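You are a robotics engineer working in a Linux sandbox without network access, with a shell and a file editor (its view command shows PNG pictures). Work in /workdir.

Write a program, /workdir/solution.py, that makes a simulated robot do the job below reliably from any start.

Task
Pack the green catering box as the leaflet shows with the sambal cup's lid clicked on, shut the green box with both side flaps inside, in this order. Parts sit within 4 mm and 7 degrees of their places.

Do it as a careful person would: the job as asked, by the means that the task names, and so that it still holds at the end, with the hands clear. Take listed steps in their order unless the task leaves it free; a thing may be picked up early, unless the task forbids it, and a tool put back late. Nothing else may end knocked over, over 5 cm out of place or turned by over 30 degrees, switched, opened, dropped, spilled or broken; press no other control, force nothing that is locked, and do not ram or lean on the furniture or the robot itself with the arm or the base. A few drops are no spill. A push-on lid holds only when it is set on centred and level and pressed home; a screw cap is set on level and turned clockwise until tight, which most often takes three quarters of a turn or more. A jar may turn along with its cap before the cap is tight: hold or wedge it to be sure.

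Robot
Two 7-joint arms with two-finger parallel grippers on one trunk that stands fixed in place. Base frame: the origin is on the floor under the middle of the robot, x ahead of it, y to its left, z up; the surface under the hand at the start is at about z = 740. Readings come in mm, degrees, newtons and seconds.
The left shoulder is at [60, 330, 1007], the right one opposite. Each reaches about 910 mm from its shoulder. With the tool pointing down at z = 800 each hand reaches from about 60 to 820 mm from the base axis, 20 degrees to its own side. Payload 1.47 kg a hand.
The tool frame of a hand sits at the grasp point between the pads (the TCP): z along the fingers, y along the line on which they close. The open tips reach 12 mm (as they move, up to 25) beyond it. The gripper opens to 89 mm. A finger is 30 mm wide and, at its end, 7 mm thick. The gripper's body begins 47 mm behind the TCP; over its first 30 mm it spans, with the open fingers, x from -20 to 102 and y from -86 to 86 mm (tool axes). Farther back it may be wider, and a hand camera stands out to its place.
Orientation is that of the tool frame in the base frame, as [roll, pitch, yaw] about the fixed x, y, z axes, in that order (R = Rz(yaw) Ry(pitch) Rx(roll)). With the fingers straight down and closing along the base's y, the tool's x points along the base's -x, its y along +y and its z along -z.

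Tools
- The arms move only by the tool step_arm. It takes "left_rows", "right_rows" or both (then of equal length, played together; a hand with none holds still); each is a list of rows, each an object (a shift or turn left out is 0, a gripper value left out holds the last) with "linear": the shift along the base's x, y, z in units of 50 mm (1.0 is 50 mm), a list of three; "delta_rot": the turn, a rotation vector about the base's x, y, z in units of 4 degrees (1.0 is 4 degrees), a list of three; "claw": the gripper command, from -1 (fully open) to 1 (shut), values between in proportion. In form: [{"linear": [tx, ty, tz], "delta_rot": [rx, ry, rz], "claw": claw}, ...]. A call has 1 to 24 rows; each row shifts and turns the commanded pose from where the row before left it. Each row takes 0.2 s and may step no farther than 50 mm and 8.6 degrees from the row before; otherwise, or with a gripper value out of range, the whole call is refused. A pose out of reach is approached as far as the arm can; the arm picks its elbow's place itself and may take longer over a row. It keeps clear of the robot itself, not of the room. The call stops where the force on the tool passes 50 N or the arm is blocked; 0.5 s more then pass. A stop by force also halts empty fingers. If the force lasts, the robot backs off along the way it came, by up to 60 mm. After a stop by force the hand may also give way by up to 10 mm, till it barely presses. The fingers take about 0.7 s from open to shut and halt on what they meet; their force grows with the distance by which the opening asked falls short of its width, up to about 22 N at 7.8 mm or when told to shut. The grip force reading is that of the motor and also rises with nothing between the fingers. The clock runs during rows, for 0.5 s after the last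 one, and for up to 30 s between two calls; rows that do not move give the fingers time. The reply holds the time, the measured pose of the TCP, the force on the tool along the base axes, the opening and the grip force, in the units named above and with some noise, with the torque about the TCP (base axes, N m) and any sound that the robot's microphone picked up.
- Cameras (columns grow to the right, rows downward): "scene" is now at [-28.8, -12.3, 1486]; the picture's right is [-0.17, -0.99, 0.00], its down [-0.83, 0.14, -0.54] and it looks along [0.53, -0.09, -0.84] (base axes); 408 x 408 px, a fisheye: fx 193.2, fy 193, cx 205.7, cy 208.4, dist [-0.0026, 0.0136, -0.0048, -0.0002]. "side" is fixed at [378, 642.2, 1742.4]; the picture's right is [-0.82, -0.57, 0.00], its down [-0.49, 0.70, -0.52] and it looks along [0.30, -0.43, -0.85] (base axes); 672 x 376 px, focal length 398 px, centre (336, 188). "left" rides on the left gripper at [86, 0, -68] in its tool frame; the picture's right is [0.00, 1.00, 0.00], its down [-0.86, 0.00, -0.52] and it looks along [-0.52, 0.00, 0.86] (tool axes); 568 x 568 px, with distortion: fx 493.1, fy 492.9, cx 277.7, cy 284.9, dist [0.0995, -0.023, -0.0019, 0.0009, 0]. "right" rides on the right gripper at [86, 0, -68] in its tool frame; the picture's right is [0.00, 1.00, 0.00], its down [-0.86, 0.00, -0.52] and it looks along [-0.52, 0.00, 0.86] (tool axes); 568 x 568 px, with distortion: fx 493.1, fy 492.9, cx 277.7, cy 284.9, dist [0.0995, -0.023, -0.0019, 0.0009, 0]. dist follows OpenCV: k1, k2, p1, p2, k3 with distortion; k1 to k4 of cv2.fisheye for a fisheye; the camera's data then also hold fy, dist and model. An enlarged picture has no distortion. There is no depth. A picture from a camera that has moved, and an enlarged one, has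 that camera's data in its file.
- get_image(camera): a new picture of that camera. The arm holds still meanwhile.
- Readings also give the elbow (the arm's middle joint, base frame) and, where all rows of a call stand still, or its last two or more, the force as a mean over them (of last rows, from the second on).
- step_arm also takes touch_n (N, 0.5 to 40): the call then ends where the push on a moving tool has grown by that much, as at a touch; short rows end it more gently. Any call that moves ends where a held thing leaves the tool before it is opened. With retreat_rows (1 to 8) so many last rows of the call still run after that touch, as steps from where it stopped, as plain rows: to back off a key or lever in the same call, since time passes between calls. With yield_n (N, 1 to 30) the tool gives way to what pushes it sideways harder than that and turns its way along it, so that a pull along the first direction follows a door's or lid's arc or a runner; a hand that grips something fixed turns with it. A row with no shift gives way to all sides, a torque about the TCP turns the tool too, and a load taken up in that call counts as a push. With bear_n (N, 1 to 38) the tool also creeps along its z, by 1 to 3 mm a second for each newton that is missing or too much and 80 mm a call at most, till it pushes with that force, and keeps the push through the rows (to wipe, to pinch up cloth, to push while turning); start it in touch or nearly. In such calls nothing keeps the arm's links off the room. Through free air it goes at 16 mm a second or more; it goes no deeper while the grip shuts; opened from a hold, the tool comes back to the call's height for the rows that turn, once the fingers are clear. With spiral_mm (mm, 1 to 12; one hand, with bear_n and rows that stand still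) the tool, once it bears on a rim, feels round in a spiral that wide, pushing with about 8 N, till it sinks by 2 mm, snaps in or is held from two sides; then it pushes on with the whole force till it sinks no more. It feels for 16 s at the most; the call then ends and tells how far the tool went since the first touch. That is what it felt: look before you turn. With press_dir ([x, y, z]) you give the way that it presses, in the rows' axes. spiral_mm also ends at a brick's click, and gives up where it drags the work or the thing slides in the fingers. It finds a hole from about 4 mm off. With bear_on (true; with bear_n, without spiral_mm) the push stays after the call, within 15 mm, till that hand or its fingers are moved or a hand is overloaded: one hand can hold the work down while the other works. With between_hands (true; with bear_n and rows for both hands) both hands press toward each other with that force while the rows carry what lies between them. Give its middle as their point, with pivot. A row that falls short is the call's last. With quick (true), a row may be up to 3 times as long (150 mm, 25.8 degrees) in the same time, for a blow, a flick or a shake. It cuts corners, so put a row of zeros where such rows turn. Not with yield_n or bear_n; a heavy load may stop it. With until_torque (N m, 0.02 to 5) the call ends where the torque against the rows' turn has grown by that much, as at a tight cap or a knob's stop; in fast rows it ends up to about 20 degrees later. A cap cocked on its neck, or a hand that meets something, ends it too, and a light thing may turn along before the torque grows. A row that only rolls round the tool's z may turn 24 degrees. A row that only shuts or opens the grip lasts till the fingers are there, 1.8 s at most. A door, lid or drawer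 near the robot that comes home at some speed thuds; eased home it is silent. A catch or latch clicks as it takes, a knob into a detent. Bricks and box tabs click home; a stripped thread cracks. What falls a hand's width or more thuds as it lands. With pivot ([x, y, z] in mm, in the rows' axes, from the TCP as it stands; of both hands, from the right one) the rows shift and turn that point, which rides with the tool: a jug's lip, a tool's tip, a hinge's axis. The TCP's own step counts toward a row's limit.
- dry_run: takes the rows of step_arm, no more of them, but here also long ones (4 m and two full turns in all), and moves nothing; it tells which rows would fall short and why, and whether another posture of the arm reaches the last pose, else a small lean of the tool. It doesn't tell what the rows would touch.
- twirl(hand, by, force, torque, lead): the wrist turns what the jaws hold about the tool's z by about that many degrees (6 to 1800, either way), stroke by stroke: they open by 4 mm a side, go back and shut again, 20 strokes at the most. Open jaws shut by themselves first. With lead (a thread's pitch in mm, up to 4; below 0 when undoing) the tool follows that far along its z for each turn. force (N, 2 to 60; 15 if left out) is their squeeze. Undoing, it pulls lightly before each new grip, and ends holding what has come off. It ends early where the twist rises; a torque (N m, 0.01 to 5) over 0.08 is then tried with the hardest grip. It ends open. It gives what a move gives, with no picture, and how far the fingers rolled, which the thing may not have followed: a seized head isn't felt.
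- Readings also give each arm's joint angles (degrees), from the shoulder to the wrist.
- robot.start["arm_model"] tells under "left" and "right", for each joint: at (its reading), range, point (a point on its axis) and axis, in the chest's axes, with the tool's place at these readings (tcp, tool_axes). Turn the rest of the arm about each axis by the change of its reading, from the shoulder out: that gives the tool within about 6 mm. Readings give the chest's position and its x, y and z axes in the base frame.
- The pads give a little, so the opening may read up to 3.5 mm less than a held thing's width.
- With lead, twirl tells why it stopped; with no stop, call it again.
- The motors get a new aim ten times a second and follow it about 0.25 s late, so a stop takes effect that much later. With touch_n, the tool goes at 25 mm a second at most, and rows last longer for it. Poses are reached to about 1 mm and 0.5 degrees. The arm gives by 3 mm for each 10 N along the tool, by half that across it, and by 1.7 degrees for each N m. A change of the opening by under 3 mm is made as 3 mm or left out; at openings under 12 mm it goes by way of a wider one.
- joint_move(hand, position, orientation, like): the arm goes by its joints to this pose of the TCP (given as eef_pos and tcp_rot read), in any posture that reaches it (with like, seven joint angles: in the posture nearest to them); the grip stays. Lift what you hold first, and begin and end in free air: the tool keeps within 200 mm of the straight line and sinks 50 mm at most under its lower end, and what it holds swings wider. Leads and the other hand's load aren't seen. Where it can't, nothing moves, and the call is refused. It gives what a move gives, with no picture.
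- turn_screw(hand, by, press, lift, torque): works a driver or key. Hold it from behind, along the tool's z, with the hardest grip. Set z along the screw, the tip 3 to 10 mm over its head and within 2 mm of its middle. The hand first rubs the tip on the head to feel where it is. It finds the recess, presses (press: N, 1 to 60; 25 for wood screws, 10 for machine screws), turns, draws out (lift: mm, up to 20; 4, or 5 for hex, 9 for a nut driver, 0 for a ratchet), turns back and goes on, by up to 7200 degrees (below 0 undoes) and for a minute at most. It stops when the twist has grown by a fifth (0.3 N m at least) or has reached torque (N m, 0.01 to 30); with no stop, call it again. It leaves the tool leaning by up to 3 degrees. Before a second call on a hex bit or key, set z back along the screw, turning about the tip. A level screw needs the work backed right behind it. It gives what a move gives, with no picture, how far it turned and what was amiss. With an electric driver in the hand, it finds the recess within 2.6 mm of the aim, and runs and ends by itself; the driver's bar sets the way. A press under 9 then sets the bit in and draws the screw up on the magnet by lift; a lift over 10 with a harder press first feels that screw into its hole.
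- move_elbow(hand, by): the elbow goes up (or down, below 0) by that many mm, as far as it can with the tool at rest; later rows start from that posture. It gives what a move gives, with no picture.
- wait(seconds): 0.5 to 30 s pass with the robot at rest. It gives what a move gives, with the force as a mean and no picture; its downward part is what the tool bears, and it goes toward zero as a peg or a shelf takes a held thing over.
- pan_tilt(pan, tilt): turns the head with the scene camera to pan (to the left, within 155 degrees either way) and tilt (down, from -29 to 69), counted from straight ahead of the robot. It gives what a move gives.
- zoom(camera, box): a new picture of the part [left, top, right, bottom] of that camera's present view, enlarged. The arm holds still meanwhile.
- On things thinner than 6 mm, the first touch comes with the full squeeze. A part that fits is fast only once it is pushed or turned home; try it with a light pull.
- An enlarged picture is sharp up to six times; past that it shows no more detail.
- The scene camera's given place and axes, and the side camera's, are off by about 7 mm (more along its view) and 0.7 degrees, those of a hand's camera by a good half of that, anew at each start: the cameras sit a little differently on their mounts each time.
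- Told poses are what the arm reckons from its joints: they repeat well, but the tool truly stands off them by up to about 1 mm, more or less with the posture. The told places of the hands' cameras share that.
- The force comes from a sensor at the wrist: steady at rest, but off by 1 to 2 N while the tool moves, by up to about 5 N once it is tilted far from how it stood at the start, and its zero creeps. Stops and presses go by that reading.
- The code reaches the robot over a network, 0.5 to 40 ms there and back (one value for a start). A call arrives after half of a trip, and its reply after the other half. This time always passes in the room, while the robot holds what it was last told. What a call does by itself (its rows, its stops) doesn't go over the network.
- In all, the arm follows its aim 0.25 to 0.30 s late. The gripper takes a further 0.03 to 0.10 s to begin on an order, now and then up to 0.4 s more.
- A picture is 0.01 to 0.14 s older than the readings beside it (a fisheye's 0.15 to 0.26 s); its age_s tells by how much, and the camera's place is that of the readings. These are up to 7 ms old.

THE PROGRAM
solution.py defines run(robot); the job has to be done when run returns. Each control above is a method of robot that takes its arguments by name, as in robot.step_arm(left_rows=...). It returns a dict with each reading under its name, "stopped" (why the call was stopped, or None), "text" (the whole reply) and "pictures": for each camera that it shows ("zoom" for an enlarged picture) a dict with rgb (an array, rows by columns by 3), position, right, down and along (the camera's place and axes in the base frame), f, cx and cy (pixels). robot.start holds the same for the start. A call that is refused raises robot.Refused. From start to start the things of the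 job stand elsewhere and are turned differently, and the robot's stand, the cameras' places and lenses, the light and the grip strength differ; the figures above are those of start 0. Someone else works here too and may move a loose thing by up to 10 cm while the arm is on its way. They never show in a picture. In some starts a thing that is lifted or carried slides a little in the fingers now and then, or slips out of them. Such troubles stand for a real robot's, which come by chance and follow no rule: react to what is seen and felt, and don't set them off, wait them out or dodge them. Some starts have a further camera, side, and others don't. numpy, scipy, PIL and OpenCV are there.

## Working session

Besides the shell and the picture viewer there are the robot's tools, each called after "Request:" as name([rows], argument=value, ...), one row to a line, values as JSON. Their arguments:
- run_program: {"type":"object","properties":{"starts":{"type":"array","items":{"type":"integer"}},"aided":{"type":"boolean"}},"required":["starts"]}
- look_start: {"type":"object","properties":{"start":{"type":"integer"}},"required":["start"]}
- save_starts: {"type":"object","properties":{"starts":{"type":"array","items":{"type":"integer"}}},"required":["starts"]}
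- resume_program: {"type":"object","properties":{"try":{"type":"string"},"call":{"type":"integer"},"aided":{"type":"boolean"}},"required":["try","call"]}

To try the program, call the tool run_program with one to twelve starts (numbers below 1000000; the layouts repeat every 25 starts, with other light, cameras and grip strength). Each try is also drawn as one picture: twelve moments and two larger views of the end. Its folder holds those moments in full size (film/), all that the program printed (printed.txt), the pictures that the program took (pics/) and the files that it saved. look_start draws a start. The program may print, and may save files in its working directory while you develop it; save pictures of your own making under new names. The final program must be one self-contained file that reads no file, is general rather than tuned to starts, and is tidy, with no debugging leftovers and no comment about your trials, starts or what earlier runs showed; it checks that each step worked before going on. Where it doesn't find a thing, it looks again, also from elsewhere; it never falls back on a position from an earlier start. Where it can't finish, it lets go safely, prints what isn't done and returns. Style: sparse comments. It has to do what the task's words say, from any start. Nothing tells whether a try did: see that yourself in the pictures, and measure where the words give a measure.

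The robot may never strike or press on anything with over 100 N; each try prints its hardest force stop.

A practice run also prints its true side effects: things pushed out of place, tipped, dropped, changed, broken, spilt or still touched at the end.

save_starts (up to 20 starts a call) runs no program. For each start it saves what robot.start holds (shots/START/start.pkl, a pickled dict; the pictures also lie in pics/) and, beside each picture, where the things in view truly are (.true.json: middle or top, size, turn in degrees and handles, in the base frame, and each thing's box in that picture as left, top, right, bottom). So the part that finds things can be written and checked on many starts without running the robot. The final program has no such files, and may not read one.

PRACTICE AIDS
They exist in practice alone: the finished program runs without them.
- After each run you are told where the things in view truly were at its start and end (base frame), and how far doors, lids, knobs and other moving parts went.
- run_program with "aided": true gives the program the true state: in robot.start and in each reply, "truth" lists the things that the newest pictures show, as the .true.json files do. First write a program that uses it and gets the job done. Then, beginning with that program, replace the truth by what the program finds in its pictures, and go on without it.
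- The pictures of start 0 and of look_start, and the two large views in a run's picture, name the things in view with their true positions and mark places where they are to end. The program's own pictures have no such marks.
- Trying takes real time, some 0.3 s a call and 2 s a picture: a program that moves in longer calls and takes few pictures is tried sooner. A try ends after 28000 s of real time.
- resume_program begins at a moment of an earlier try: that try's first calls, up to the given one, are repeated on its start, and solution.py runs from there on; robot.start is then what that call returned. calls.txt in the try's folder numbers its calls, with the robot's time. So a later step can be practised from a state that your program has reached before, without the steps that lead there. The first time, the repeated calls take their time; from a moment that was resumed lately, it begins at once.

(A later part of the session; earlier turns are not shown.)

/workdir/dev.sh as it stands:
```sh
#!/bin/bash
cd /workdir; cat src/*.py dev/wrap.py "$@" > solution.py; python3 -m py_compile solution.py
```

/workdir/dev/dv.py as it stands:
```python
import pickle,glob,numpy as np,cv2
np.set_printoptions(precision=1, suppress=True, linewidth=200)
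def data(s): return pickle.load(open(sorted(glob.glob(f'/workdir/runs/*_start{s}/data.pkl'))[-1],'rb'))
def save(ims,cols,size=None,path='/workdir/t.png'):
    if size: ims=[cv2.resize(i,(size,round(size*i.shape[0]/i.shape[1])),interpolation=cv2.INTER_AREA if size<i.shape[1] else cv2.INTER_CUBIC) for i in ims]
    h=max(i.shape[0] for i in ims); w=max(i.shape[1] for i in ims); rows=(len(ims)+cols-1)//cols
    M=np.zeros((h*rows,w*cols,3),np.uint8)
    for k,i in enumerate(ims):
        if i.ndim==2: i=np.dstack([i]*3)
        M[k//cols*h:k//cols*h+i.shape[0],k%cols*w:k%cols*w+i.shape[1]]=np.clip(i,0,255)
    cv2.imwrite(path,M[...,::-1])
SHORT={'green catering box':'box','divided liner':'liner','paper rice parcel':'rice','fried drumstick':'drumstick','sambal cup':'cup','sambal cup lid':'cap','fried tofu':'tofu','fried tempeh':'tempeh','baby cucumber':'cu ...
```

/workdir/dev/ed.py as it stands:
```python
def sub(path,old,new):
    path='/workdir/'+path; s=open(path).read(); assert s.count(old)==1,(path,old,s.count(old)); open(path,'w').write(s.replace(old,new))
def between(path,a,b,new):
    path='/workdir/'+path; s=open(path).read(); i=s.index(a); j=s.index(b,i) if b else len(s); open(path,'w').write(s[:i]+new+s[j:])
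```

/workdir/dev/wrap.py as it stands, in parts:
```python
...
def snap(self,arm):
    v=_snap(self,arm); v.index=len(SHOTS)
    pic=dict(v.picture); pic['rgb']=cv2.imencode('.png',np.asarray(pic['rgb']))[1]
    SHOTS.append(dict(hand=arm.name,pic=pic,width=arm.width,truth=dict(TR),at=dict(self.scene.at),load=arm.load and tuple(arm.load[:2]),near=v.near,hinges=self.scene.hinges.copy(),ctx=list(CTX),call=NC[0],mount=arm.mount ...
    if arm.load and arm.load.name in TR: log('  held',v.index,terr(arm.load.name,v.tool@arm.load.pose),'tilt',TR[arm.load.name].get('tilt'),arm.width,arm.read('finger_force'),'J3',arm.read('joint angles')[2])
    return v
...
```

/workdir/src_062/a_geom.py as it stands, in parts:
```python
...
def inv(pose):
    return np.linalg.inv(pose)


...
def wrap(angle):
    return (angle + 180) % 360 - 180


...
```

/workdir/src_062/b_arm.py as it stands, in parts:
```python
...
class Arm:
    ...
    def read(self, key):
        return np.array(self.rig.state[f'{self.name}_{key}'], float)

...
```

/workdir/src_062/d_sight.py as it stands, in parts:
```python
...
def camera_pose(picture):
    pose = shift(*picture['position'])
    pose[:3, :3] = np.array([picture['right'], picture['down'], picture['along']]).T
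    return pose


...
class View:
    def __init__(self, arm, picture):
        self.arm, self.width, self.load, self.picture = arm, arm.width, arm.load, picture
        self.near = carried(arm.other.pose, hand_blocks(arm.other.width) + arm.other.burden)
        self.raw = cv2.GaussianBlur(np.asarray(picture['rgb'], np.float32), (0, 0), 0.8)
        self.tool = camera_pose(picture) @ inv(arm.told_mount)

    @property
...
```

```bash
cd /workdir && cat > /tmp/e.py <<'EOF'
exec(open('dev/ed.py').read())
sub('src/d_sight.py',"""        self.arm, self.width, self.load, self.picture = arm, arm.width, arm.load, picture
""","""        self.arm, self.tool, self.width, self.load, self.picture = arm, arm.pose, arm.width, arm.load, picture
""")
sub('src/d_sight.py',"""        self.tool = camera_pose(picture) @ inv(arm.told_mount)
""","")
sub('dev/wrap.py',"SHOTS.append(dict(hand=arm.name,","SHOTS.append(dict(tool=v.tool.copy(),hand=arm.name,")
EOF
python3 /tmp/e.py; cat dev/env.py; cat dev/q3.py; cat dev/g.sh dev/lg.sh dev.sh mk.sh
```

```text
import sys,time; sys.path.insert(0,'/workdir/dev')
from dv import *
import os
exec(''.join(open(f'/workdir/src/{n}').read() for n in sorted(os.listdir('/workdir/src')) if n.endswith('.py')))
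np.set_printoptions(precision=1, suppress=True, linewidth=200)
STARTS=(0,1,2,4,5,8,10,14,15,17,18)
class FakeRobot:
    def __init__(s,start): s.start=start
def setup(k):
    d=data(k); rig=Rig(FakeRobot(d['start'])); views={}
    for s in d['shots']:
        arm=getattr(rig,s['hand']); rig.state[arm.name+'_grip_width']=s['width']
        v=views[SHORT.get(s['tag'],s['tag']),s['hand'][0]]=View(arm,s['pic']); v.near=[]
    T={SHORT[n]:shift(*t['centre'][:2],t['foot_top_z'][0])@rz(t['yaw']) for n,t in d['truth'].items() if n in SHORT}
    return rig,views,T
def balance(rig,V):
    for a in rig.arms:
        px=np.concatenate([v.raw[:350:4,::4].reshape(-1,3) for key,v in V.items() if v.arm is a and key[0].startswith('sur')])+1
        a.grey=(np.median(px/px[:,1:2],0)*np.median(px[:,1])).astype(np.float32)
def draw(v,parts,im=None,z=1,col=(255,0,255),cover=(),common=False):
    if im is None: im=cv2.resize(((np.asarray(v.picture['rgb'])/255.)**0.8*255).astype(np.uint8),None,fx=z,fy=z,interpolation=cv2.INTER_CUBIC)
    a,b,s,n=v.outline(parts,4 if z==1 else 2,common=common); P=np.vstack(parts); P=P[a]+s*(P[b]-P[a]); uv=v.project(P)[~hidden(list(cover),P,v.camera[:3,3])]
    for u in ((uv+0.5)*z-0.5).round().astype(int):
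        if 0<=u[0]<im.shape[1] and 0<=u[1]<im.shape[0]: im[u[1]:u[1]+1+(z>2),u[0]:u[0]+1+(z>2)]=col
    return im
def crop(v,P,half,im,z):
    u=(v.project(P)*z).astype(int); h=half*z; im=np.pad(im,((h,h),(h,h),(0,0))); u=np.clip(u,0,568*z-1); return im[u[1]:u[1]+2*h,u[0]:u[0]+2*h]
def calibrated(k):
    rig,V,T=setup(k); balance(rig,V); f=f'/workdir/data/cal{k}.npy'
    if os.path.exists(f): x=np.load(f)
    else:
        sc=Scene(); sc.at=T; ft=[]; terms=[]
        for key,v in V.items():
            i=0 if v.arm is rig.left else 6
            def cam(x,v=v,i=i): return nudged(v.tool@v.arm.told_mount,x[i:i+6])
            terms.append((v,'box',v.fingers(),lambda x,cam=cam:(cam(x),[apply(T['box']@shift(x[12],x[13],0)@rz(x[14]),p) for p in box_form(105+x[15],[0,0])])))
            terms.append((v,'liner',v.fingers()+sc.blocks('liner'),lambda x,cam=cam:(cam(x),[apply(T['liner']@shift(x[16],x[17],0)@rz(x[18]),FORMS['liner'][0])])))
            if key[0].startswith('sur'): ft.append((v,'fingers',carried(v.tool,[finger_blocks(v.width)[i] for i in (1,6)]),lambda x,v=v,cam=cam:(cam(x),[apply(v.tool,p) for p in pad_form(v.width)])))
        x,q,n=adjust(ft,np.zeros(12),[3,3,5,.3,.3,.3]*2,[45,30,15,6,3,3])
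        x,q,n=adjust(terms+ft,np.r_[x,np.zeros(7)],[5,5,8,1,1,1]*2+[3,3,1,2]+[3,3,1],[10,6,3,3]); np.save(f,x)
    rig.left.mount=nudged(rig.left.told_mount,x[:6]); rig.right.mount=nudged(rig.right.told_mount,x[6:12])
    return rig,V,T
SH={v:k for k,v in SHORT.items()}
def load(run,only=None):
    import glob,pickle
    d=pickle.load(open(glob.glob(f'/workdir/runs/*{run}/shots.pkl')[-1] if '_' in run else sorted(glob.glob(f'/workdir/runs/*_start{run}/shots.pkl'))[-1],'rb'))
    rig=Rig(FakeRobot(d['start'])); V=[]
    for s in d['shots']:
        if only is not None and len(V) not in only: V.append(None); continue
        arm=getattr(rig,s['hand']); rig.state[arm.name+'_grip_width']=s['width']; arm.load=s['load'] and Load(s['load'][0],s['load'][1],Scene().shape(s['load'][0]),None,None); s['pic']['rgb']=cv2.imdecode(s['pic']['rgb'],1)
        v=View(arm,s['pic']); v.near=s.get('near',[]); v.s=s; v.index=len(V); arm.mount=s['mount']; arm.grey=s['grey']; V.append(v)
        v.T={n:shift(*t['centre'][:2],t['foot_top_z'][0])@rz(t['yaw']) for n,t in s['truth'].items() if n in SH}
    return rig,V
def bright(v,z=1,g=0.6): return cv2.resize(((np.asarray(v.picture['rgb'])/255.)**g*255).astype(np.uint8),None,fx=z,fy=z,interpolation=cv2.INTER_CUBIC)
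def loadpics(run,state,names,width=88.9):
    import json,pickle,glob
    st=pickle.load(open(state,'rb')); rig=Rig(FakeRobot(st['start'])); V={}
    for a,(m,t,g) in zip(rig.arms,st['mounts']): a.mount,a.told_mount,a.grey=m,t,g
    for n in names:
        f=glob.glob(f'/workdir/runs/{run}/pics/{n:03d}_*.json')[0]; p=json.load(open(f)); p['rgb']=cv2.imread(f[:-4]+'png')[...,::-1]
        arm=getattr(rig,f.split('_')[-1][:-5]); rig.state[arm.name+'_grip_width']=width; V[n]=View(arm,p); V[n].near=[]; V[n].index=n
    return rig,V,st
exec(open('/workdir/dev/env.py').read())
import glob,pickle,re
np.set_printoptions(precision=2)
for f in sorted(glob.glob(f'/workdir/runs/062_*')):
    d=pickle.load(open(f+'/shots.pkl','rb')); pos={}; kind={}
    for l in open(f+'/trace.txt'):
        n=int(l.split()[0]); kind[n]=l.split()[2]
        for h,p in re.findall(r' ([lr]) \[([^\]]*)\] \[',l): pos[n,h]=np.array(p.split(),float)
    for h in 'lr':
        A=[];Y=[];K=[];H=[]
        for s in d['shots']:
            if s['hand'][0]==h and (s['call']-1,h) in pos:
                T=camera_pose(s['pic'])@inv(MOUNT); p=pos[s['call']-1,h]; A.append(np.c_[np.eye(3),T[:3,:3]]); Y.append(T[:3,3]-p); K.append(kind[s['call']-1])
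                if s['load'] and s['load'][0] in('cup','cap','tempeh','tofu','cucumber','rice') and s['truth'][s['load'][0]]['tilt']<3: H.append((T[:3,1],np.array(s['truth'][s['load'][0]]['centre'])-p))
        A,Y,K=np.array(A),np.array(Y),np.array(K); x=np.linalg.lstsq(A.reshape(-1,6),Y.ravel(),rcond=None)[0]; r=Y-A@x
        out=f"{f[-3:]} {h} b{x[:3]} t{x[3:]} res step{r[K=='step_'].std(0)} joint{r[K=='joint'].std(0)}"
        if len(H)>3:
            U=np.array([u for u,_ in H]); e=np.array([u@v for u,v in H]); out+=f" n{len(H)} rms true-reading {np.sqrt((e**2).mean()):.2f} true-cam {np.sqrt(((e-U@x[:3])**2).mean()):.2f}"
        print(out)
#!/bin/bash
# short digest of a run's logs
for d in /workdir/runs/$1_start${2:-*}; do echo "== ${d##*_start} $(( ($(stat -c %Y $d/log.txt)-$(stat -c %Y $d/solution.py))/60 ))min"
grep -E "LOCATE|HOLLOW|RESCUE|SLIP|NOWAY|TROUBLE in (pack|shut|set_box|recover)|MOVED|POSTURE|Error" $d/log.txt | grep -v "slipped out" | sed -E "s/\['pack', //; s/ from \[[^]]*\]//; s/ \[7[0-9.]*, [0-9.]*\] box.*//; s/ out \[.*//; s/\.0([], ])/\1/g; s/  +/ /g; s/^\[([0-9]+) [0-9]+\]/\1/" | cut -c1-130 | head -${N:-24}; done
#!/bin/bash
# lg.sh run start pattern before after : the log round the first match
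grep -m${M:-1} -E -B${4:-6} -A${5:-6} "$3" /workdir/runs/$1_start$2/log.txt | sed -E "s/\.0([], ])/\1/g; s/\. / /g; s/\.\]/]/g; s/  +/ /g; s/\[ /[/g; s/^\[([0-9]+) [0-9]+\]/\1/; s/the force on the tool changed.*tool got/TOUCH/; s/; the commanded pose is now the measured one//" | grep -vE "^[0-9]+ (unload|recover|TROUBLE in pack)" | cut -c1-${W:-150}
#!/bin/bash
cd /workdir; cat src/*.py dev/wrap.py "$@" > solution.py; python3 -m py_compile solution.py
#!/bin/bash
cd /workdir; cat "$@" > solution.py; python3 -m py_compile solution.py
```

```bash
cd /workdir && cat > /tmp/e.py <<'EOF'
exec(open('dev/ed.py').read())
sub('dev/env.py',"v=View(arm,s['pic']); v.near=s.get('near',[]);","v=View(arm,s['pic']); v.tool=s['tool'] if 'tool' in s else camera_pose(s['pic'])@inv(arm.told_mount); v.near=s.get('near',[]);")
sub('dev/env.py',"V[n]=View(arm,p);","V[n]=View(arm,p); V[n].tool=camera_pose(p)@inv(arm.told_mount);")
EOF
python3 /tmp/e.py; ./dev.sh
```

```text
(no output)
```

Request:
run_program(starts=[110,111,112,113,114,115,117,118,119,120], aided=true)

```text
start 110: the program ran to its end; ended at 1706 s after 807 calls; force stops 0; side effects: none; picture: runs/063_start110/film.png
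truly, at the start (base frame, mm): green catering box middle [661.0, -78.0, 769.0], turned 95.0 degrees; divided liner middle [422.0, -104.0, 753.0], turned 33.0 degrees; paper rice parcel middle [618.0, 313.0, 764.0], turned -62.0 degrees; baby cucumber middle [694.0, -317.0, 756.0], turned 9.0 degrees; fried drumstick middle [669.0, 216.0, 760.0], turned -54.0 degrees; sambal cup middle [500.0, -404.0, 755.0], turned -94.0 degrees; fried tofu middle [715.0, -379.0, 758.0], turned -76.0 degrees; fried tempeh middle [735.0, -438.0, 760.0], turned -67.0 degrees; sambal cup lid middle [522.0, -243.0, 745.0], turned -11.0 degrees; lid side flap middle [567.0, 37.0, 856.0], turned to -0.0 degrees (shut 101.0, open 0.0); box lid middle [575.0, -85.0, 865.0], turned to -8.1 degrees (shut 97.0, open 0.0); lid side flap middle [588.0, -207.0, 856.0], turned to -0.0 degrees (shut 101.0, open 0.0)
truly, at the end (base frame, mm): green catering box middle [425.0, 0.0, 769.0], turned -90.0 degrees; divided liner middle [423.0, 0.0, 754.0], turned -90.0 degrees; paper rice parcel middle [479.0, 233.0, 766.0], turned 109.0 degrees; baby cucumber middle [694.0, -317.0, 756.0], turned 9.0 degrees; fried drumstick middle [457.0, -32.0, 760.0], turned -89.0 degrees; sambal cup middle [500.0, -404.0, 755.0], turned -94.0 degrees; fried tofu middle [715.0, -379.0, 758.0], turned -76.0 degrees; fried tempeh middle [735.0, -438.0, 760.0], turned -67.0 degrees; sambal cup lid middle [522.0, -243.0, 745.0], turned -11.0 degrees; lid side flap middle [521.0, 123.0, 852.0], turned to -0.0 degrees (shut 101.0, open 0.0); shallow steel dish middle [648.0, 256.0, 746.0], turned -62.0 degrees; box lid middle [525.0, 0.0, 859.0], turned to -20.2 degrees (shut 97.0, open 0.0); lid side flap middle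 [522.0, -123.0, 852.0], turned to -0.0 degrees (shut 101.0, open 0.0)
truly, parts that move: lid side flap turns from 101 (shut) to 0 (open) degrees: -0 at the start, -0 to -0 on the way, -0 at the end; box lid turns from 97 (shut) to 0 (open) degrees: -8.1 at the start, -20.2 to -8.1 on the way, -20.2 at the end; lid side flap turns from 101 (shut) to 0 (open) degrees: -0 at the start, -0 to -0 on the way, -0 at the end; lid side flap turns from 101 (shut) to 0 (open) degrees: -0 at the start, -0 to -0 on the way, -0 at the end; lid side flap turns from 101 (shut) to 0 (open) degrees: -0 at the start, -0 to -0 on the way, -0 at the end; lid side flap turns from 101 (shut) to 0 (open) degrees: -0 at the start, -0 to -0 on the way, -0 at the end; lid side flap turns from 101 (shut) to 0 (open) degrees: -0 at the start, -0 to -0 on the way, -0 at the end; lid side flap turns from 101 (shut) to 0 (open) degrees: -0 at the start, -0 to -0 on the way, -0 at the end
Trying again: the rice slipped out of the fingers
Trying again: the rice is not where it was
^^^^^^^^^^^^^^^^^^^^^^^^^^^^^^^^^^^^^^^^^^^^^^^^^^^^^^^^^^^^^^^^^^^^^^^^^^^^^^^^^^
  File "solution.py", line 2107, in call
    if _time.time()-BEGAN>WALL[0]: raise RuntimeError('wall time is up')
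                                   ^^^^^^^^^^^^^^^^^^^^^^^^^^^^^^^^^^^^^
RuntimeError: wall time is up

t=1706 cpu=390 line[-0.  -2.  -0.5]0 drum[ 1.1 -1.5 -0.5]1 rice[-177.2   36.3    1.5]19 cup[403.6  99.5  -4.5] cap[242.6 121.5 -27.5] tofu[336.6 315.   -1. ]14 temp[365.2 335.   -0.5]23 cucu[372.6 309.8  -1. ]-81

start 111: the program ran to its end; ended at 952 s after 607 calls; force stops 0; side effects: none; picture: runs/063_start111/film.png
truly, at the start (base frame, mm): green catering box middle [560.0, 6.0, 769.0], turned -16.0 degrees; divided liner middle [484.0, 232.0, 753.0], turned -105.0 degrees; paper rice parcel middle [735.0, 320.0, 764.0], turned -81.0 degrees; baby cucumber middle [769.0, -221.0, 756.0], turned -5.0 degrees; fried drumstick middle [752.0, 212.0, 760.0], turned -73.0 degrees; sambal cup middle [452.0, -209.0, 755.0], turned 15.0 degrees; fried tofu middle [775.0, -285.0, 758.0], turned -90.0 degrees; fried tempeh middle [780.0, -348.0, 760.0], turned -81.0 degrees; sambal cup lid middle [774.0, -18.0, 745.0], turned -177.0 degrees; lid side flap middle [465.0, 122.0, 856.0], turned to -0.0 degrees (shut 101.0, open 0.0); box lid middle [584.0, 89.0, 865.0], turned to -8.1 degrees (shut 97.0, open 0.0); lid side flap middle [701.0, 53.0, 856.0], turned to -0.0 degrees (shut 101.0, open 0.0)
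truly, at the end (base frame, mm): green catering box middle [468.0, 0.0, 769.0], turned -104.0 degrees; divided liner middle [467.0, 0.0, 754.0], turned -104.0 degrees; paper rice parcel middle [498.0, 51.0, 763.0], turned 77.0 degrees; baby cucumber middle [441.0, 65.0, 756.0], turned -104.0 degrees; fried drumstick middle [494.0, -37.0, 760.0], turned -103.0 degrees; sambal cup middle [444.0, 7.0, 758.0], turned 83.0 degrees; fried tofu middle [433.0, -36.0, 758.0], turned 77.0 degrees; fried tempeh middle [426.0, -65.0, 759.0], turned -104.0 degrees; sambal cup lid middle [444.0, 7.0, 772.0], turned 46.0 degrees; lid side flap middle [451.0, -98.0, 775.0], turned to 96.9 degrees (shut 101.0, open 0.0)
truly, parts that move: lid side flap turns from 101 (shut) to 0 (open) degrees: -0 at the start, -0 to -0 on the way, -0 at the end; box lid turns from 97 (shut) to 0 (open) degrees: -8.1 at the start, -12.3 to 98 on the way, 98 at the end; lid side flap turns from 101 (shut) to 0 (open) degrees: -0 at the start, -0 to -0 on the way, -0 at the end; lid side flap turns from 101 (shut) to 0 (open) degrees: -0 at the start, -0 to 96.9 on the way, 96.9 at the end; lid side flap turns from 101 (shut) to 0 (open) degrees: -0 at the start, -0 to -0 on the way, -0 at the end; lid side flap turns from 101 (shut) to 0 (open) degrees: -0 at the start, -0 to -0 on the way, -0 at the end; lid side flap turns from 101 (shut) to 0 (open) degrees: -0 at the start, -0 to -0 on the way, -0 at the end; lid side flap turns from 101 (shut) to 0 (open) degrees: -0 at the start, -0 to -0 on the way, -0 at the end
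Trying again: the cucumber slipped out of the fingers
The box is packed and shut.
t=952 cpu=93 line[ 0.2 -1.  -0.5]0 drum[-1.3  0.7 -0.5]1 rice[-0.9 -0.9 -1.5]1 cup[-1.4 -0.5 -1.5] cap[-1.4 -0.5 -0.5] tofu[ 1.  -0.3 -1. ]1 temp[ 0.4 -0.  -1.5]0 cucu[-0.9 -1.1 -1. ]0

start 112: the program ran to its end; ended at 940 s after 603 calls; force stops 0; side effects: none; picture: runs/063_start112/film.png
truly, at the start (base frame, mm): green catering box middle [618.0, -30.0, 769.0], turned 84.0 degrees; divided liner middle [477.0, 332.0, 753.0], turned 107.0 degrees; paper rice parcel middle [733.0, 331.0, 764.0], turned -87.0 degrees; baby cucumber middle [770.0, -251.0, 756.0], turned 6.0 degrees; fried drumstick middle [739.0, 221.0, 760.0], turned -79.0 degrees; sambal cup middle [461.0, -219.0, 755.0], turned 50.0 degrees; fried tofu middle [788.0, -313.0, 758.0], turned -79.0 degrees; fried tempeh middle [806.0, -374.0, 760.0], turned -70.0 degrees; sambal cup lid middle [595.0, -367.0, 745.0], turned -163.0 degrees; lid side flap middle [548.0, 101.0, 856.0], turned to -0.0 degrees (shut 101.0, open 0.0); box lid middle [532.0, -21.0, 865.0], turned to -8.1 degrees (shut 97.0, open 0.0); lid side flap middle [521.0, -143.0, 856.0], turned to -0.0 degrees (shut 101.0, open 0.0); shallow steel dish middle [737.0, 266.0, 746.0], turned -87.0 degrees
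truly, at the end (base frame, mm): green catering box middle [465.0, 0.0, 769.0], turned -89.0 degrees; divided liner middle [466.0, -1.0, 754.0], turned -89.0 degrees; paper rice parcel middle [483.0, 57.0, 763.0], turned 91.0 degrees; baby cucumber middle [424.0, 54.0, 756.0], turned 91.0 degrees; fried drumstick middle [500.0, -31.0, 760.0], turned -90.0 degrees; sambal cup middle [442.0, 1.0, 758.0], turned 145.0 degrees; fried tofu middle [440.0, -43.0, 758.0], turned -88.0 degrees; fried tempeh middle [439.0, -75.0, 759.0], turned -88.0 degrees; sambal cup lid middle [442.0, 1.0, 772.0], turned -114.0 degrees; lid side flap middle [473.0, 99.0, 775.0], turned to 96.9 degrees (shut 101.0, open 0.0); lid side flap middle [475.0, -99.0, 775.0], turned to 96.9 degrees (shut 101.0, open 0.0)
truly, parts that move: lid side flap turns from 101 (shut) to 0 (open) degrees: -0 at the start, -0 to -0 on the way, -0 at the end; box lid turns from 97 (shut) to 0 (open) degrees: -8.1 at the start, -10.8 to 98 on the way, 98 at the end; lid side flap turns from 101 (shut) to 0 (open) degrees: -0 at the start, -0 to -0 on the way, -0 at the end; lid side flap turns from 101 (shut) to 0 (open) degrees: -0 at the start, -0 to -0 on the way, -0 at the end; lid side flap turns from 101 (shut) to 0 (open) degrees: -0 at the start, -0 to -0 on the way, -0 at the end; lid side flap turns from 101 (shut) to 0 (open) degrees: -0 at the start, -0 to -0 on the way, -0 at the end; lid side flap turns from 101 (shut) to 0 (open) degrees: -0 at the start, -0 to -0 on the way, -0 at the end; lid side flap turns from 101 (shut) to 0 (open) degrees: -0 at the start, -0 to -0 on the way, -0 at the end
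Trying again: the drumstick slipped out of the fingers
Trying again: the cap slipped out of the fingers
The box is packed and shut.
t=940 cpu=94 line[ 1.   1.  -0.5]0 drum[ 0.7  1.  -0.5]-1 rice[-0.9  1.3 -1.5]0 cup[-1.8  1.5 -1.5] cap[-1.8  1.5 -0.5] tofu[ 0.2 -0.7 -1. ]1 temp[ 1.7 -2.3 -1.5]1 cucu[ 0.9  0.7 -1. ]0

start 113: the program ran to its end; ended at 862 s after 560 calls; force stops 0; side effects: none; picture: runs/063_start113/film.png
truly, at the start (base frame, mm): green catering box middle [449.0, 11.0, 769.0], turned -10.0 degrees; divided liner middle [460.0, 241.0, 753.0], turned -102.0 degrees; paper rice parcel middle [690.0, 282.0, 764.0], turned -103.0 degrees; baby cucumber middle [608.0, -199.0, 756.0], turned 18.0 degrees; fried drumstick middle [666.0, 175.0, 760.0], turned -95.0 degrees; sambal cup middle [463.0, -155.0, 755.0], turned -16.0 degrees; fried tofu middle [638.0, -257.0, 758.0], turned -67.0 degrees; fried tempeh middle [667.0, -313.0, 760.0], turned -58.0 degrees; sambal cup lid middle [833.0, -93.0, 745.0], turned 7.0 degrees; box lid middle [463.0, 96.0, 865.0], turned to -8.1 degrees (shut 97.0, open 0.0); lid side flap middle [342.0, 115.0, 856.0], turned to -0.0 degrees (shut 101.0, open 0.0); lid side flap middle [584.0, 74.0, 856.0], turned to -0.0 degrees (shut 101.0, open 0.0); shallow steel dish middle [638.0, -257.0, 746.0], turned -62.0 degrees; shallow steel dish middle [676.0, 219.0, 746.0], turned -103.0 degrees
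truly, at the end (base frame, mm): green catering box middle [431.0, 35.0, 769.0], turned -75.0 degrees; divided liner middle [431.0, 34.0, 754.0], turned -75.0 degrees; paper rice parcel middle [434.0, 94.0, 763.0], turned 106.0 degrees; baby cucumber middle [377.0, 78.0, 756.0], turned 105.0 degrees; fried drumstick middle [473.0, 14.0, 760.0], turned -75.0 degrees; fried tofu middle [419.0, -14.0, 758.0], turned -74.0 degrees; fried tempeh middle [426.0, -44.0, 759.0], turned -76.0 degrees; sambal cup lid middle [408.0, 29.0, 772.0], turned 81.0 degrees; lid side flap middle [414.0, 132.0, 775.0], turned to 96.9 degrees (shut 101.0, open 0.0)
truly, parts that move: box lid turns from 97 (shut) to 0 (open) degrees: -8.1 at the start, -12.1 to 98 on the way, 98 at the end; lid side flap turns from 101 (shut) to 0 (open) degrees: -0 at the start, -0 to -0 on the way, -0 at the end; lid side flap turns from 101 (shut) to 0 (open) degrees: -0 at the start, -0 to -0 on the way, -0 at the end; lid side flap turns from 101 (shut) to 0 (open) degrees: -0 at the start, -0 to -0 on the way, -0 at the end; lid side flap turns from 101 (shut) to 0 (open) degrees: -0 at the start, -0 to -0 on the way, -0 at the end; lid side flap turns from 101 (shut) to 0 (open) degrees: -0 at the start, -0 to -0 on the way, -0 at the end; lid side flap turns from 101 (shut) to 0 (open) degrees: -0 at the start, -0 to -0 on the way, -0 at the end; lid side flap turns from 101 (shut) to 0 (open) degrees: -0 at the start, -0 to -0 on the way, -0 at the end
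The box is packed and shut.
t=862 cpu=87 line[ 1.  -0.3 -0.5]0 drum[ 0.3  1.6 -0.5]0 rice[-0.4  0.5 -1.5]1 cup[-0.6  0.7 -1.5] cap[-0.6  0.7 -0.5] tofu[ 1.8  0.7 -1. ]1 temp[ 2.2 -0.3 -1.5]-1 cucu[ 0.1 -0.2 -1. ]0

start 114: the program ran to its end; ended at 1075 s after 709 calls; force stops 0; side effects: none; picture: runs/063_start114/film.png
truly, at the start (base frame, mm): green catering box middle [585.0, -90.0, 769.0], turned 122.0 degrees; divided liner middle [439.0, 261.0, 753.0], turned -87.0 degrees; paper rice parcel middle [707.0, 258.0, 764.0], turned -92.0 degrees; baby cucumber middle [870.0, -221.0, 756.0], turned -42.0 degrees; fried drumstick middle [703.0, 148.0, 760.0], turned -84.0 degrees; sambal cup middle [606.0, -360.0, 755.0], turned 69.0 degrees; fried tofu middle [835.0, -276.0, 758.0], turned -127.0 degrees; fried tempeh middle [802.0, -330.0, 760.0], turned -118.0 degrees; sambal cup lid middle [431.0, -312.0, 745.0], turned 150.0 degrees; lid side flap middle [449.0, -30.0, 856.0], turned to -0.0 degrees (shut 101.0, open 0.0); box lid middle [512.0, -136.0, 865.0], turned to -8.1 degrees (shut 97.0, open 0.0); lid side flap middle [578.0, -239.0, 856.0], turned to -0.0 degrees (shut 101.0, open 0.0); shallow steel dish middle [705.0, 193.0, 746.0], turned -92.0 degrees
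truly, at the end (base frame, mm): green catering box middle [433.0, -36.0, 769.0], turned -90.0 degrees; divided liner middle [433.0, -37.0, 754.0], turned -89.0 degrees; paper rice parcel middle [450.0, 18.0, 763.0], turned 91.0 degrees; baby cucumber middle [391.0, 19.0, 756.0], turned 91.0 degrees; fried drumstick middle [469.0, -67.0, 760.0], turned -88.0 degrees; sambal cup middle [407.0, -36.0, 758.0], turned -140.0 degrees; fried tofu middle [408.0, -79.0, 758.0], turned 91.0 degrees; fried tempeh middle [409.0, -110.0, 759.0], turned -87.0 degrees; sambal cup lid middle [407.0, -36.0, 772.0], turned -90.0 degrees; lid side flap middle [442.0, -135.0, 775.0], turned to 96.9 degrees (shut 101.0, open 0.0)
truly, parts that move: lid side flap turns from 101 (shut) to 0 (open) degrees: -0 at the start, -0 to -0 on the way, -0 at the end; box lid turns from 97 (shut) to 0 (open) degrees: -8.1 at the start, -10.6 to 98 on the way, 98 at the end; lid side flap turns from 101 (shut) to 0 (open) degrees: -0 at the start, -0 to -0 on the way, -0 at the end; lid side flap turns from 101 (shut) to 0 (open) degrees: -0 at the start, -0 to -0 on the way, -0 at the end; lid side flap turns from 101 (shut) to 0 (open) degrees: -0 at the start, -0 to -0 on the way, -0 at the end; lid side flap turns from 101 (shut) to 0 (open) degrees: -0 at the start, -0 to -0 on the way, -0 at the end; lid side flap turns from 101 (shut) to 0 (open) degrees: -0 at the start, -0 to -0 on the way, -0 at the end; lid side flap turns from 101 (shut) to 0 (open) degrees: -0 at the start, -0 to -0 on the way, -0 at the end
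Trying again: the cucumber slipped out of the fingers
Trying again: the cucumber slipped out of the fingers
Trying again: the cucumber slipped out of the fingers
Trying again: the cucumber slipped out of the fingers
The box is packed and shut.
t=1075 cpu=114 line[ 1.   0.  -0.5]1 drum[ 0.1  2.5 -0.5]2 rice[ 1.8 -0.7 -1.5]1 cup[-0.4 -1.5 -1.5] cap[-0.4 -1.5 -0.5] tofu[ 0.6  0.  -1. ]1 temp[ 1.2  1.  -1.5]3 cucu[ 0.6 -1.2 -1. ]1

start 115: the program ran to its end; ended at 835 s after 528 calls; force stops 0; side effects: none; picture: runs/063_start115/film.png
truly, at the start (base frame, mm): green catering box middle [494.0, -38.0, 769.0], turned -119.0 degrees; divided liner middle [518.0, 256.0, 753.0], turned 32.0 degrees; paper rice parcel middle [730.0, 398.0, 764.0], turned -87.0 degrees; baby cucumber middle [820.0, -64.0, 756.0], turned 10.0 degrees; fried drumstick middle [736.0, 288.0, 760.0], turned -79.0 degrees; sambal cup middle [368.0, -259.0, 755.0], turned 60.0 degrees; fried tofu middle [843.0, -125.0, 758.0], turned -75.0 degrees; fried tempeh middle [865.0, -184.0, 760.0], turned -66.0 degrees; sambal cup lid middle [502.0, -385.0, 745.0], turned 175.0 degrees; lid side flap middle [509.0, -186.0, 856.0], turned to -0.0 degrees (shut 101.0, open 0.0); box lid middle [570.0, -79.0, 865.0], turned to -8.1 degrees (shut 97.0, open 0.0); lid side flap middle [627.0, 29.0, 856.0], turned to -0.0 degrees (shut 101.0, open 0.0)
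truly, at the end (base frame, mm): green catering box middle [434.0, -36.0, 769.0], turned -90.0 degrees; divided liner middle [433.0, -37.0, 754.0], turned -90.0 degrees; paper rice parcel middle [450.0, 20.0, 763.0], turned 91.0 degrees; baby cucumber middle [392.0, 20.0, 756.0], turned 90.0 degrees; fried drumstick middle [467.0, -67.0, 760.0], turned -89.0 degrees; sambal cup middle [409.0, -37.0, 758.0], turned 175.0 degrees; fried tofu middle [408.0, -79.0, 758.0], turned 91.0 degrees; fried tempeh middle [407.0, -108.0, 759.0], turned 88.0 degrees; sambal cup lid middle [409.0, -37.0, 772.0], turned -67.0 degrees; lid side flap middle [443.0, -134.0, 775.0], turned to 96.9 degrees (shut 101.0, open 0.0)
truly, parts that move: lid side flap turns from 101 (shut) to 0 (open) degrees: -0 at the start, -0 to -0 on the way, -0 at the end; box lid turns from 97 (shut) to 0 (open) degrees: -8.1 at the start, -10.1 to 98 on the way, 98 at the end; lid side flap turns from 101 (shut) to 0 (open) degrees: -0 at the start, -0 to -0 on the way, -0 at the end; lid side flap turns from 101 (shut) to 0 (open) degrees: -0 at the start, -0 to 96.9 on the way, 96.9 at the end; lid side flap turns from 101 (shut) to 0 (open) degrees: -0 at the start, -0 to -0 on the way, -0 at the end; lid side flap turns from 101 (shut) to 0 (open) degrees: -0 at the start, -0 to -0 on the way, -0 at the end; lid side flap turns from 101 (shut) to 0 (open) degrees: -0 at the start, -0 to -0 on the way, -0 at the end; lid side flap turns from 101 (shut) to 0 (open) degrees: -0 at the start, -0 to -0 on the way, -0 at the end
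The box is packed and shut.
t=835 cpu=81 line[ 1.  -1.  -0.5]0 drum[ 0.1 -0.5 -0.5]1 rice[-0.2 -1.7 -1.5]1 cup[ 0.6 -0.5 -1.5] cap[ 0.6 -0.5 -0.5] tofu[ 0.6 -1.  -1. ]1 temp[-0.8 -2.  -1.5]-2 cucu[-0.4 -1.2 -1. ]0

start 117: the program ran to its end; ended at 1154 s after 439 calls; force stops 0; side effects: meal liner is still touched; picture: runs/063_start117/film.png
truly, at the start (base frame, mm): green catering box middle [392.0, -38.0, 769.0], turned 171.0 degrees; divided liner middle [424.0, 204.0, 753.0], turned -125.0 degrees; paper rice parcel middle [705.0, 269.0, 764.0], turned -103.0 degrees; baby cucumber middle [707.0, -245.0, 756.0], turned 28.0 degrees; fried drumstick middle [681.0, 162.0, 760.0], turned -95.0 degrees; sambal cup middle [654.0, -86.0, 755.0], turned -58.0 degrees; fried tofu middle [747.0, -296.0, 758.0], turned -57.0 degrees; fried tempeh middle [785.0, -345.0, 760.0], turned -48.0 degrees; sambal cup lid middle [506.0, -320.0, 745.0], turned -144.0 degrees; lid side flap middle [500.0, -141.0, 856.0], turned to -0.0 degrees (shut 101.0, open 0.0); box lid middle [378.0, -123.0, 865.0], turned to -8.1 degrees (shut 97.0, open 0.0); lid side flap middle [257.0, -101.0, 856.0], turned to -0.0 degrees (shut 101.0, open 0.0); shallow steel dish middle [747.0, -296.0, 746.0], turned -52.0 degrees; shallow steel dish middle [690.0, 206.0, 746.0], turned -103.0 degrees
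truly, at the end (base frame, mm): green catering box middle [301.0, -148.0, 769.0], turned -59.0 degrees; divided liner middle [359.0, 59.0, 755.0], turned -135.0 degrees; paper rice parcel middle [705.0, 269.0, 764.0], turned -103.0 degrees; baby cucumber middle [707.0, -245.0, 756.0], turned 28.0 degrees; fried drumstick middle [681.0, 162.0, 760.0], turned -95.0 degrees; sambal cup middle [654.0, -86.0, 755.0], turned -58.0 degrees; fried tofu middle [747.0, -296.0, 758.0], turned -57.0 degrees; fried tempeh middle [785.0, -345.0, 760.0], turned -48.0 degrees; sambal cup lid middle [512.0, -336.0, 745.0], turned -131.0 degrees; lid side flap middle [333.0, 14.0, 842.0], turned to -5.5 degrees (shut 101.0, open 0.0); box lid middle [399.0, -89.0, 849.0], turned to -35.0 degrees (shut 97.0, open 0.0); lid side flap middle [458.0, -197.0, 843.0], turned to -0.1 degrees (shut 101.0, open 0.0); shallow steel dish middle [690.0, 206.0, 746.0], turned -103.0 degrees
truly, parts that move: lid side flap turns from 101 (shut) to 0 (open) degrees: -0 at the start, -0 to -0 on the way, -0 at the end; box lid turns from 97 (shut) to 0 (open) degrees: -8.1 at the start, -35 to 26.4 on the way, -35 at the end; lid side flap turns from 101 (shut) to 0 (open) degrees: -0 at the start, -0 to -0 on the way, -0 at the end; lid side flap turns from 101 (shut) to 0 (open) degrees: -0 at the start, -0 to 0.1 on the way, 0.1 at the end; lid side flap turns from 101 (shut) to 0 (open) degrees: -0 at the start, -0 to -0 on the way, -0 at the end; lid side flap turns from 101 (shut) to 0 (open) degrees: -0 at the start, -0 to -0 on the way, -0 at the end; lid side flap turns from 101 (shut) to 0 (open) degrees: -0 at the start, -0 to -0 on the way, -0 at the end; lid side flap turns from 101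 (shut) to 0 (open) degrees: -0 at the start, -0 to -0 on the way, -0 at the end
Trying again: stopped in row 5 (left hand): the force on the tool changed by as much as was asked; the commanded pose now lies on the row's line, as far along as the tool got
Trying again: the box is not where it was
Trying again: the box is not where it was
Trying again: the box is not where it was
Trying again: the box is not where it was
Trying again: the box is not where it was
Trying again: the drumstick is not where it was
ures'][arm.name])
                     ~~~~~~~~~~~~~^^^^^^^^^^^^^^^^^^^^^^^^^^^^^^
  File "solution.py", line 2107, in call
    if _time.time()-BEGAN>WALL[0]: raise RuntimeError('wall time is up')
                                   ^^^^^^^^^^^^^^^^^^^^^^^^^^^^^^^^^^^^^
RuntimeError: wall time is up

t=1154 cpu=898 line[-147.6  156.3    0.5]-76 drum[-100.9  451.9   -0.5]-36 rice[-93.6 543.4  -0.5]-44 cup[128.3 359.   -4.5] cap[269.4 108.5 -27.5] tofu[314.2 331.1  -1. ]2 temp[345.3 338.4  -0.5]11 cucu[347.9 338.9  -1. ]87

start 118: the program ran to its end; ended at 902 s after 577 calls; force stops 0; side effects: none; picture: runs/063_start118/film.png
truly, at the start (base frame, mm): green catering box middle [492.0, -158.0, 769.0], turned -38.0 degrees; divided liner middle [755.0, -47.0, 753.0], turned 169.0 degrees; paper rice parcel middle [652.0, 316.0, 764.0], turned -79.0 degrees; baby cucumber middle [830.0, -215.0, 756.0], turned -18.0 degrees; fried drumstick middle [673.0, 208.0, 760.0], turned -71.0 degrees; sambal cup middle [583.0, -383.0, 755.0], turned 115.0 degrees; fried tofu middle [821.0, -280.0, 758.0], turned -103.0 degrees; fried tempeh middle [813.0, -342.0, 760.0], turned -94.0 degrees; sambal cup lid middle [455.0, -324.0, 745.0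], turned -120.0 degrees; lid side flap middle [448.0, -15.0, 856.0], turned to -0.0 degrees (shut 101.0, open 0.0); box lid middle [546.0, -90.0, 865.0], turned to -8.1 degrees (shut 97.0, open 0.0); lid side flap middle [640.0, -168.0, 856.0], turned to -0.0 degrees (shut 101.0, open 0.0); shallow steel dish middle [664.0, 252.0, 746.0], turned -79.0 degrees
truly, at the end (base frame, mm): green catering box middle [434.0, 0.0, 769.0], turned -90.0 degrees; divided liner middle [435.0, -2.0, 754.0], turned -91.0 degrees; paper rice parcel middle [452.0, 55.0, 763.0], turned 90.0 degrees; baby cucumber middle [394.0, 55.0, 756.0], turned 90.0 degrees; fried drumstick middle [467.0, -31.0, 760.0], turned -89.0 degrees; fried tofu middle [409.0, -43.0, 758.0], turned 91.0 degrees; fried tempeh middle [408.0, -75.0, 759.0], turned -88.0 degrees; sambal cup lid middle [410.0, -1.0, 772.0], turned -68.0 degrees; lid side flap middle [442.0, -99.0, 775.0], turned to 96.9 degrees (shut 101.0, open 0.0); lid side flap middle [444.0, 99.0, 775.0], turned to 96.9 degrees (shut 101.0, open 0.0)
truly, parts that move: lid side flap turns from 101 (shut) to 0 (open) degrees: -0 at the start, -0 to -0 on the way, -0 at the end; box lid turns from 97 (shut) to 0 (open) degrees: -8.1 at the start, -11 to 98 on the way, 98 at the end; lid side flap turns from 101 (shut) to 0 (open) degrees: -0 at the start, -0 to -0 on the way, -0 at the end; lid side flap turns from 101 (shut) to 0 (open) degrees: -0 at the start, -0 to -0 on the way, -0 at the end; lid side flap turns from 101 (shut) to 0 (open) degrees: -0 at the start, -0 to -0 on the way, -0 at the end; lid side flap turns from 101 (shut) to 0 (open) degrees: -0 at the start, -0 to -0 on the way, -0 at the end; lid side flap turns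 from 101 (shut) to 0 (open) degrees: -0 at the start, -0 to -0 on the way, -0 at the end; lid side flap turns from 101 (shut) to 0 (open) degrees: -0 at the start, -0 to -0 on the way, -0 at the end
The box is packed and shut.
t=902 cpu=79 line[ 2.   1.  -0.5]-1 drum[ 0.1 -0.5 -0.5]1 rice[ 0.8  0.3 -1.5]0 cup[ 0.6  0.5 -1.5] cap[ 0.6  0.5 -0.5] tofu[ 0.6  0.  -1. ]1 temp[ 2.2 -1.  -1.5]2 cucu[ 0.6  0.8 -1. ]0

start 119: the program ran to its end; ended at 1386 s after 817 calls; force stops 0; side effects: none; picture: runs/063_start119/film.png
truly, at the start (base frame, mm): green catering box middle [477.0, 37.0, 769.0], turned 48.0 degrees; divided liner middle [442.0, 410.0, 753.0], turned 127.0 degrees; paper rice parcel middle [721.0, 366.0, 764.0], turned -83.0 degrees; baby cucumber middle [780.0, -22.0, 756.0], turned -3.0 degrees; fried drumstick middle [734.0, 257.0, 760.0], turned -75.0 degrees; sambal cup middle [724.0, 127.0, 755.0], turned -161.0 degrees; fried tofu middle [788.0, -86.0, 758.0], turned -88.0 degrees; fried tempeh middle [796.0, -149.0, 760.0], turned -79.0 degrees; sambal cup lid middle [488.0, -196.0, 745.0], turned -22.0 degrees; lid side flap middle [497.0, 185.0, 856.0], turned to -0.0 degrees (shut 101.0, open 0.0); box lid middle [413.0, 95.0, 865.0], turned to -8.1 degrees (shut 97.0, open 0.0); lid side flap middle [333.0, 2.0, 856.0], turned to -0.0 degrees (shut 101.0, open 0.0); shallow steel dish middle [729.0, 301.0, 746.0], turned -83.0 degrees
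truly, at the end (base frame, mm): green catering box middle [444.0, 57.0, 769.0], turned -72.0 degrees; divided liner middle [442.0, 57.0, 754.0], turned -71.0 degrees; paper rice parcel middle [443.0, 116.0, 763.0], turned 110.0 degrees; baby cucumber middle [386.0, 98.0, 756.0], turned 109.0 degrees; fried drumstick middle [486.0, 39.0, 760.0], turned -69.0 degrees; sambal cup middle [420.0, 50.0, 758.0], turned 90.0 degrees; fried tofu middle [432.0, 9.0, 758.0], turned -71.0 degrees; fried tempeh middle [442.0, -21.0, 759.0], turned -69.0 degrees; sambal cup lid middle [420.0, 50.0, 772.0], turned 61.0 degrees; lid side flap middle [495.0, 204.0, 852.0], turned to -0.1 degrees (shut 101.0, open 0.0); box lid middle [538.0, 89.0, 860.0], turned to -18.9 degrees (shut 97.0, open 0.0); lid side flap middle [573.0, -29.0, 852.0], turned to -0.1 degrees (shut 101.0, open 0.0)
truly, parts that move: lid side flap turns from 101 (shut) to 0 (open) degrees: -0 at the start, -0 to -0 on the way, -0 at the end; box lid turns from 97 (shut) to 0 (open) degrees: -8.1 at the start, -18.9 to -8.1 on the way, -18.9 at the end; lid side flap turns from 101 (shut) to 0 (open) degrees: -0 at the start, -0 to -0 on the way, -0 at the end; lid side flap turns from 101 (shut) to 0 (open) degrees: -0 at the start, -0 to -0 on the way, -0 at the end; lid side flap turns from 101 (shut) to 0 (open) degrees: -0 at the start, -0 to -0 on the way, -0 at the end; lid side flap turns from 101 (shut) to 0 (open) degrees: -0 at the start, -0 to -0 on the way, -0 at the end; lid side flap turns from 101 (shut) to 0 (open) degrees: -0 at the start, -0 to -0 on the way, -0 at the end; lid side flap turns from 101 (shut) to 0 (open) degrees: -0 at the start, -0 to -0 on the way, -0 at the end
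Trying again: the box slipped out of the fingers
Trying again: the cap slipped out of the fingers
Trying again: the tempeh slipped out of the fingers
Trying again: the right hand has no free way
Trying again: the right hand has no free way
Trying again: the right hand has no free way
Trying again: the right hand has no free way
Trying again: the right hand has no free way
Trying again: the right hand has no free way
Trying again: the right hand has no free way
Giving up: the right hand has no free way. Not done: shut the box.
t=1386 cpu=189 line[-0.6 -1.9 -0.5]1 drum[-0.8  0.9 -0.5]3 rice[-0.6 -0.4 -1.5]2 cup[-1.2 -0.5 -1.5] cap[-1.2 -0.5 -0.5] tofu[-0.5 -1.2 -1. ]1 temp[ 0.8 -1.  -1.5]3 cucu[-1.3 -1.7 -1. ]1

start 120: the program ran to its end; ended at 887 s after 549 calls; force stops 0; side effects: none; picture: runs/063_start120/film.png
truly, at the start (base frame, mm): green catering box middle [504.0, -25.0, 769.0], turned 33.0 degrees; divided liner middle [492.0, 235.0, 753.0], turned 120.0 degrees; paper rice parcel middle [720.0, 388.0, 764.0], turned -93.0 degrees; baby cucumber middle [734.0, -212.0, 756.0], turned 7.0 degrees; fried drumstick middle [715.0, 278.0, 760.0], turned -85.0 degrees; sambal cup middle [703.0, -12.0, 755.0], turned 127.0 degrees; fried tofu middle [753.0, -274.0, 758.0], turned -78.0 degrees; fried tempeh middle [771.0, -334.0, 760.0], turned -69.0 degrees; sambal cup lid middle [572.0, -237.0, 745.0], turned 168.0 degrees; lid side flap middle [355.0, -22.0, 856.0], turned to -0.0 degrees (shut 101.0, open 0.0); box lid middle [457.0, 47.0, 865.0], turned to -8.1 degrees (shut 97.0, open 0.0); lid side flap middle [561.0, 113.0, 856.0], turned to -0.0 degrees (shut 101.0, open 0.0); shallow steel dish middle [717.0, 323.0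, 746.0], turned -93.0 degrees; shallow steel dish middle [753.0, -274.0, 746.0], turned -73.0 degrees
truly, at the end (base frame, mm): green catering box middle [434.0, -35.0, 769.0], turned -105.0 degrees; divided liner middle [434.0, -35.0, 754.0], turned -105.0 degrees; paper rice parcel middle [465.0, 14.0, 763.0], turned 77.0 degrees; baby cucumber middle [409.0, 29.0, 756.0], turned 75.0 degrees; fried drumstick middle [459.0, -74.0, 760.0], turned -103.0 degrees; sambal cup middle [409.0, -30.0, 758.0], turned 18.0 degrees; fried tofu middle [399.0, -70.0, 758.0], turned 74.0 degrees; fried tempeh middle [390.0, -100.0, 759.0], turned 75.0 degrees; lid side flap middle [417.0, -133.0, 775.0], turned to 96.9 degrees (shut 101.0, open 0.0)
truly, parts that move: lid side flap turns from 101 (shut) to 0 (open) degrees: -0 at the start, -0 to -0 on the way, -0 at the end; box lid turns from 97 (shut) to 0 (open) degrees: -8.1 at the start, -10.4 to 98 on the way, 98 at the end; lid side flap turns from 101 (shut) to 0 (open) degrees: -0 at the start, -0 to -0 on the way, -0 at the end; lid side flap turns from 101 (shut) to 0 (open) degrees: -0 at the start, -0 to 96.9 on the way, 96.9 at the end; lid side flap turns from 101 (shut) to 0 (open) degrees: -0 at the start, -0 to -0 on the way, -0 at the end; lid side flap turns from 101 (shut) to 0 (open) degrees: -0 at the start, -0 to -0 on the way, -0 at the end; lid side flap turns from 101 (shut) to 0 (open) degrees: -0 at the start, -0 to -0 on the way, -0 at the end; lid side flap turns from 101 (shut) to 0 (open) degrees: -0 at the start, -0 to -0 on the way, -0 at the end
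The box is packed and shut.
t=887 cpu=100 line[ 0.   0.  -0.5]0 drum[ 0.3  0.7 -0.5]2 rice[ 0.4 -0.4 -1.5]2 cup[ 1.2 -0.9 -1.5] cap[ 1.2 -0.9 -0.5] tofu[ 0.5  0.3 -1. ]-1 temp[ 1.4 -0.7 -1.5]0 cucu[ 0.3  0.1 -1. ]0
```

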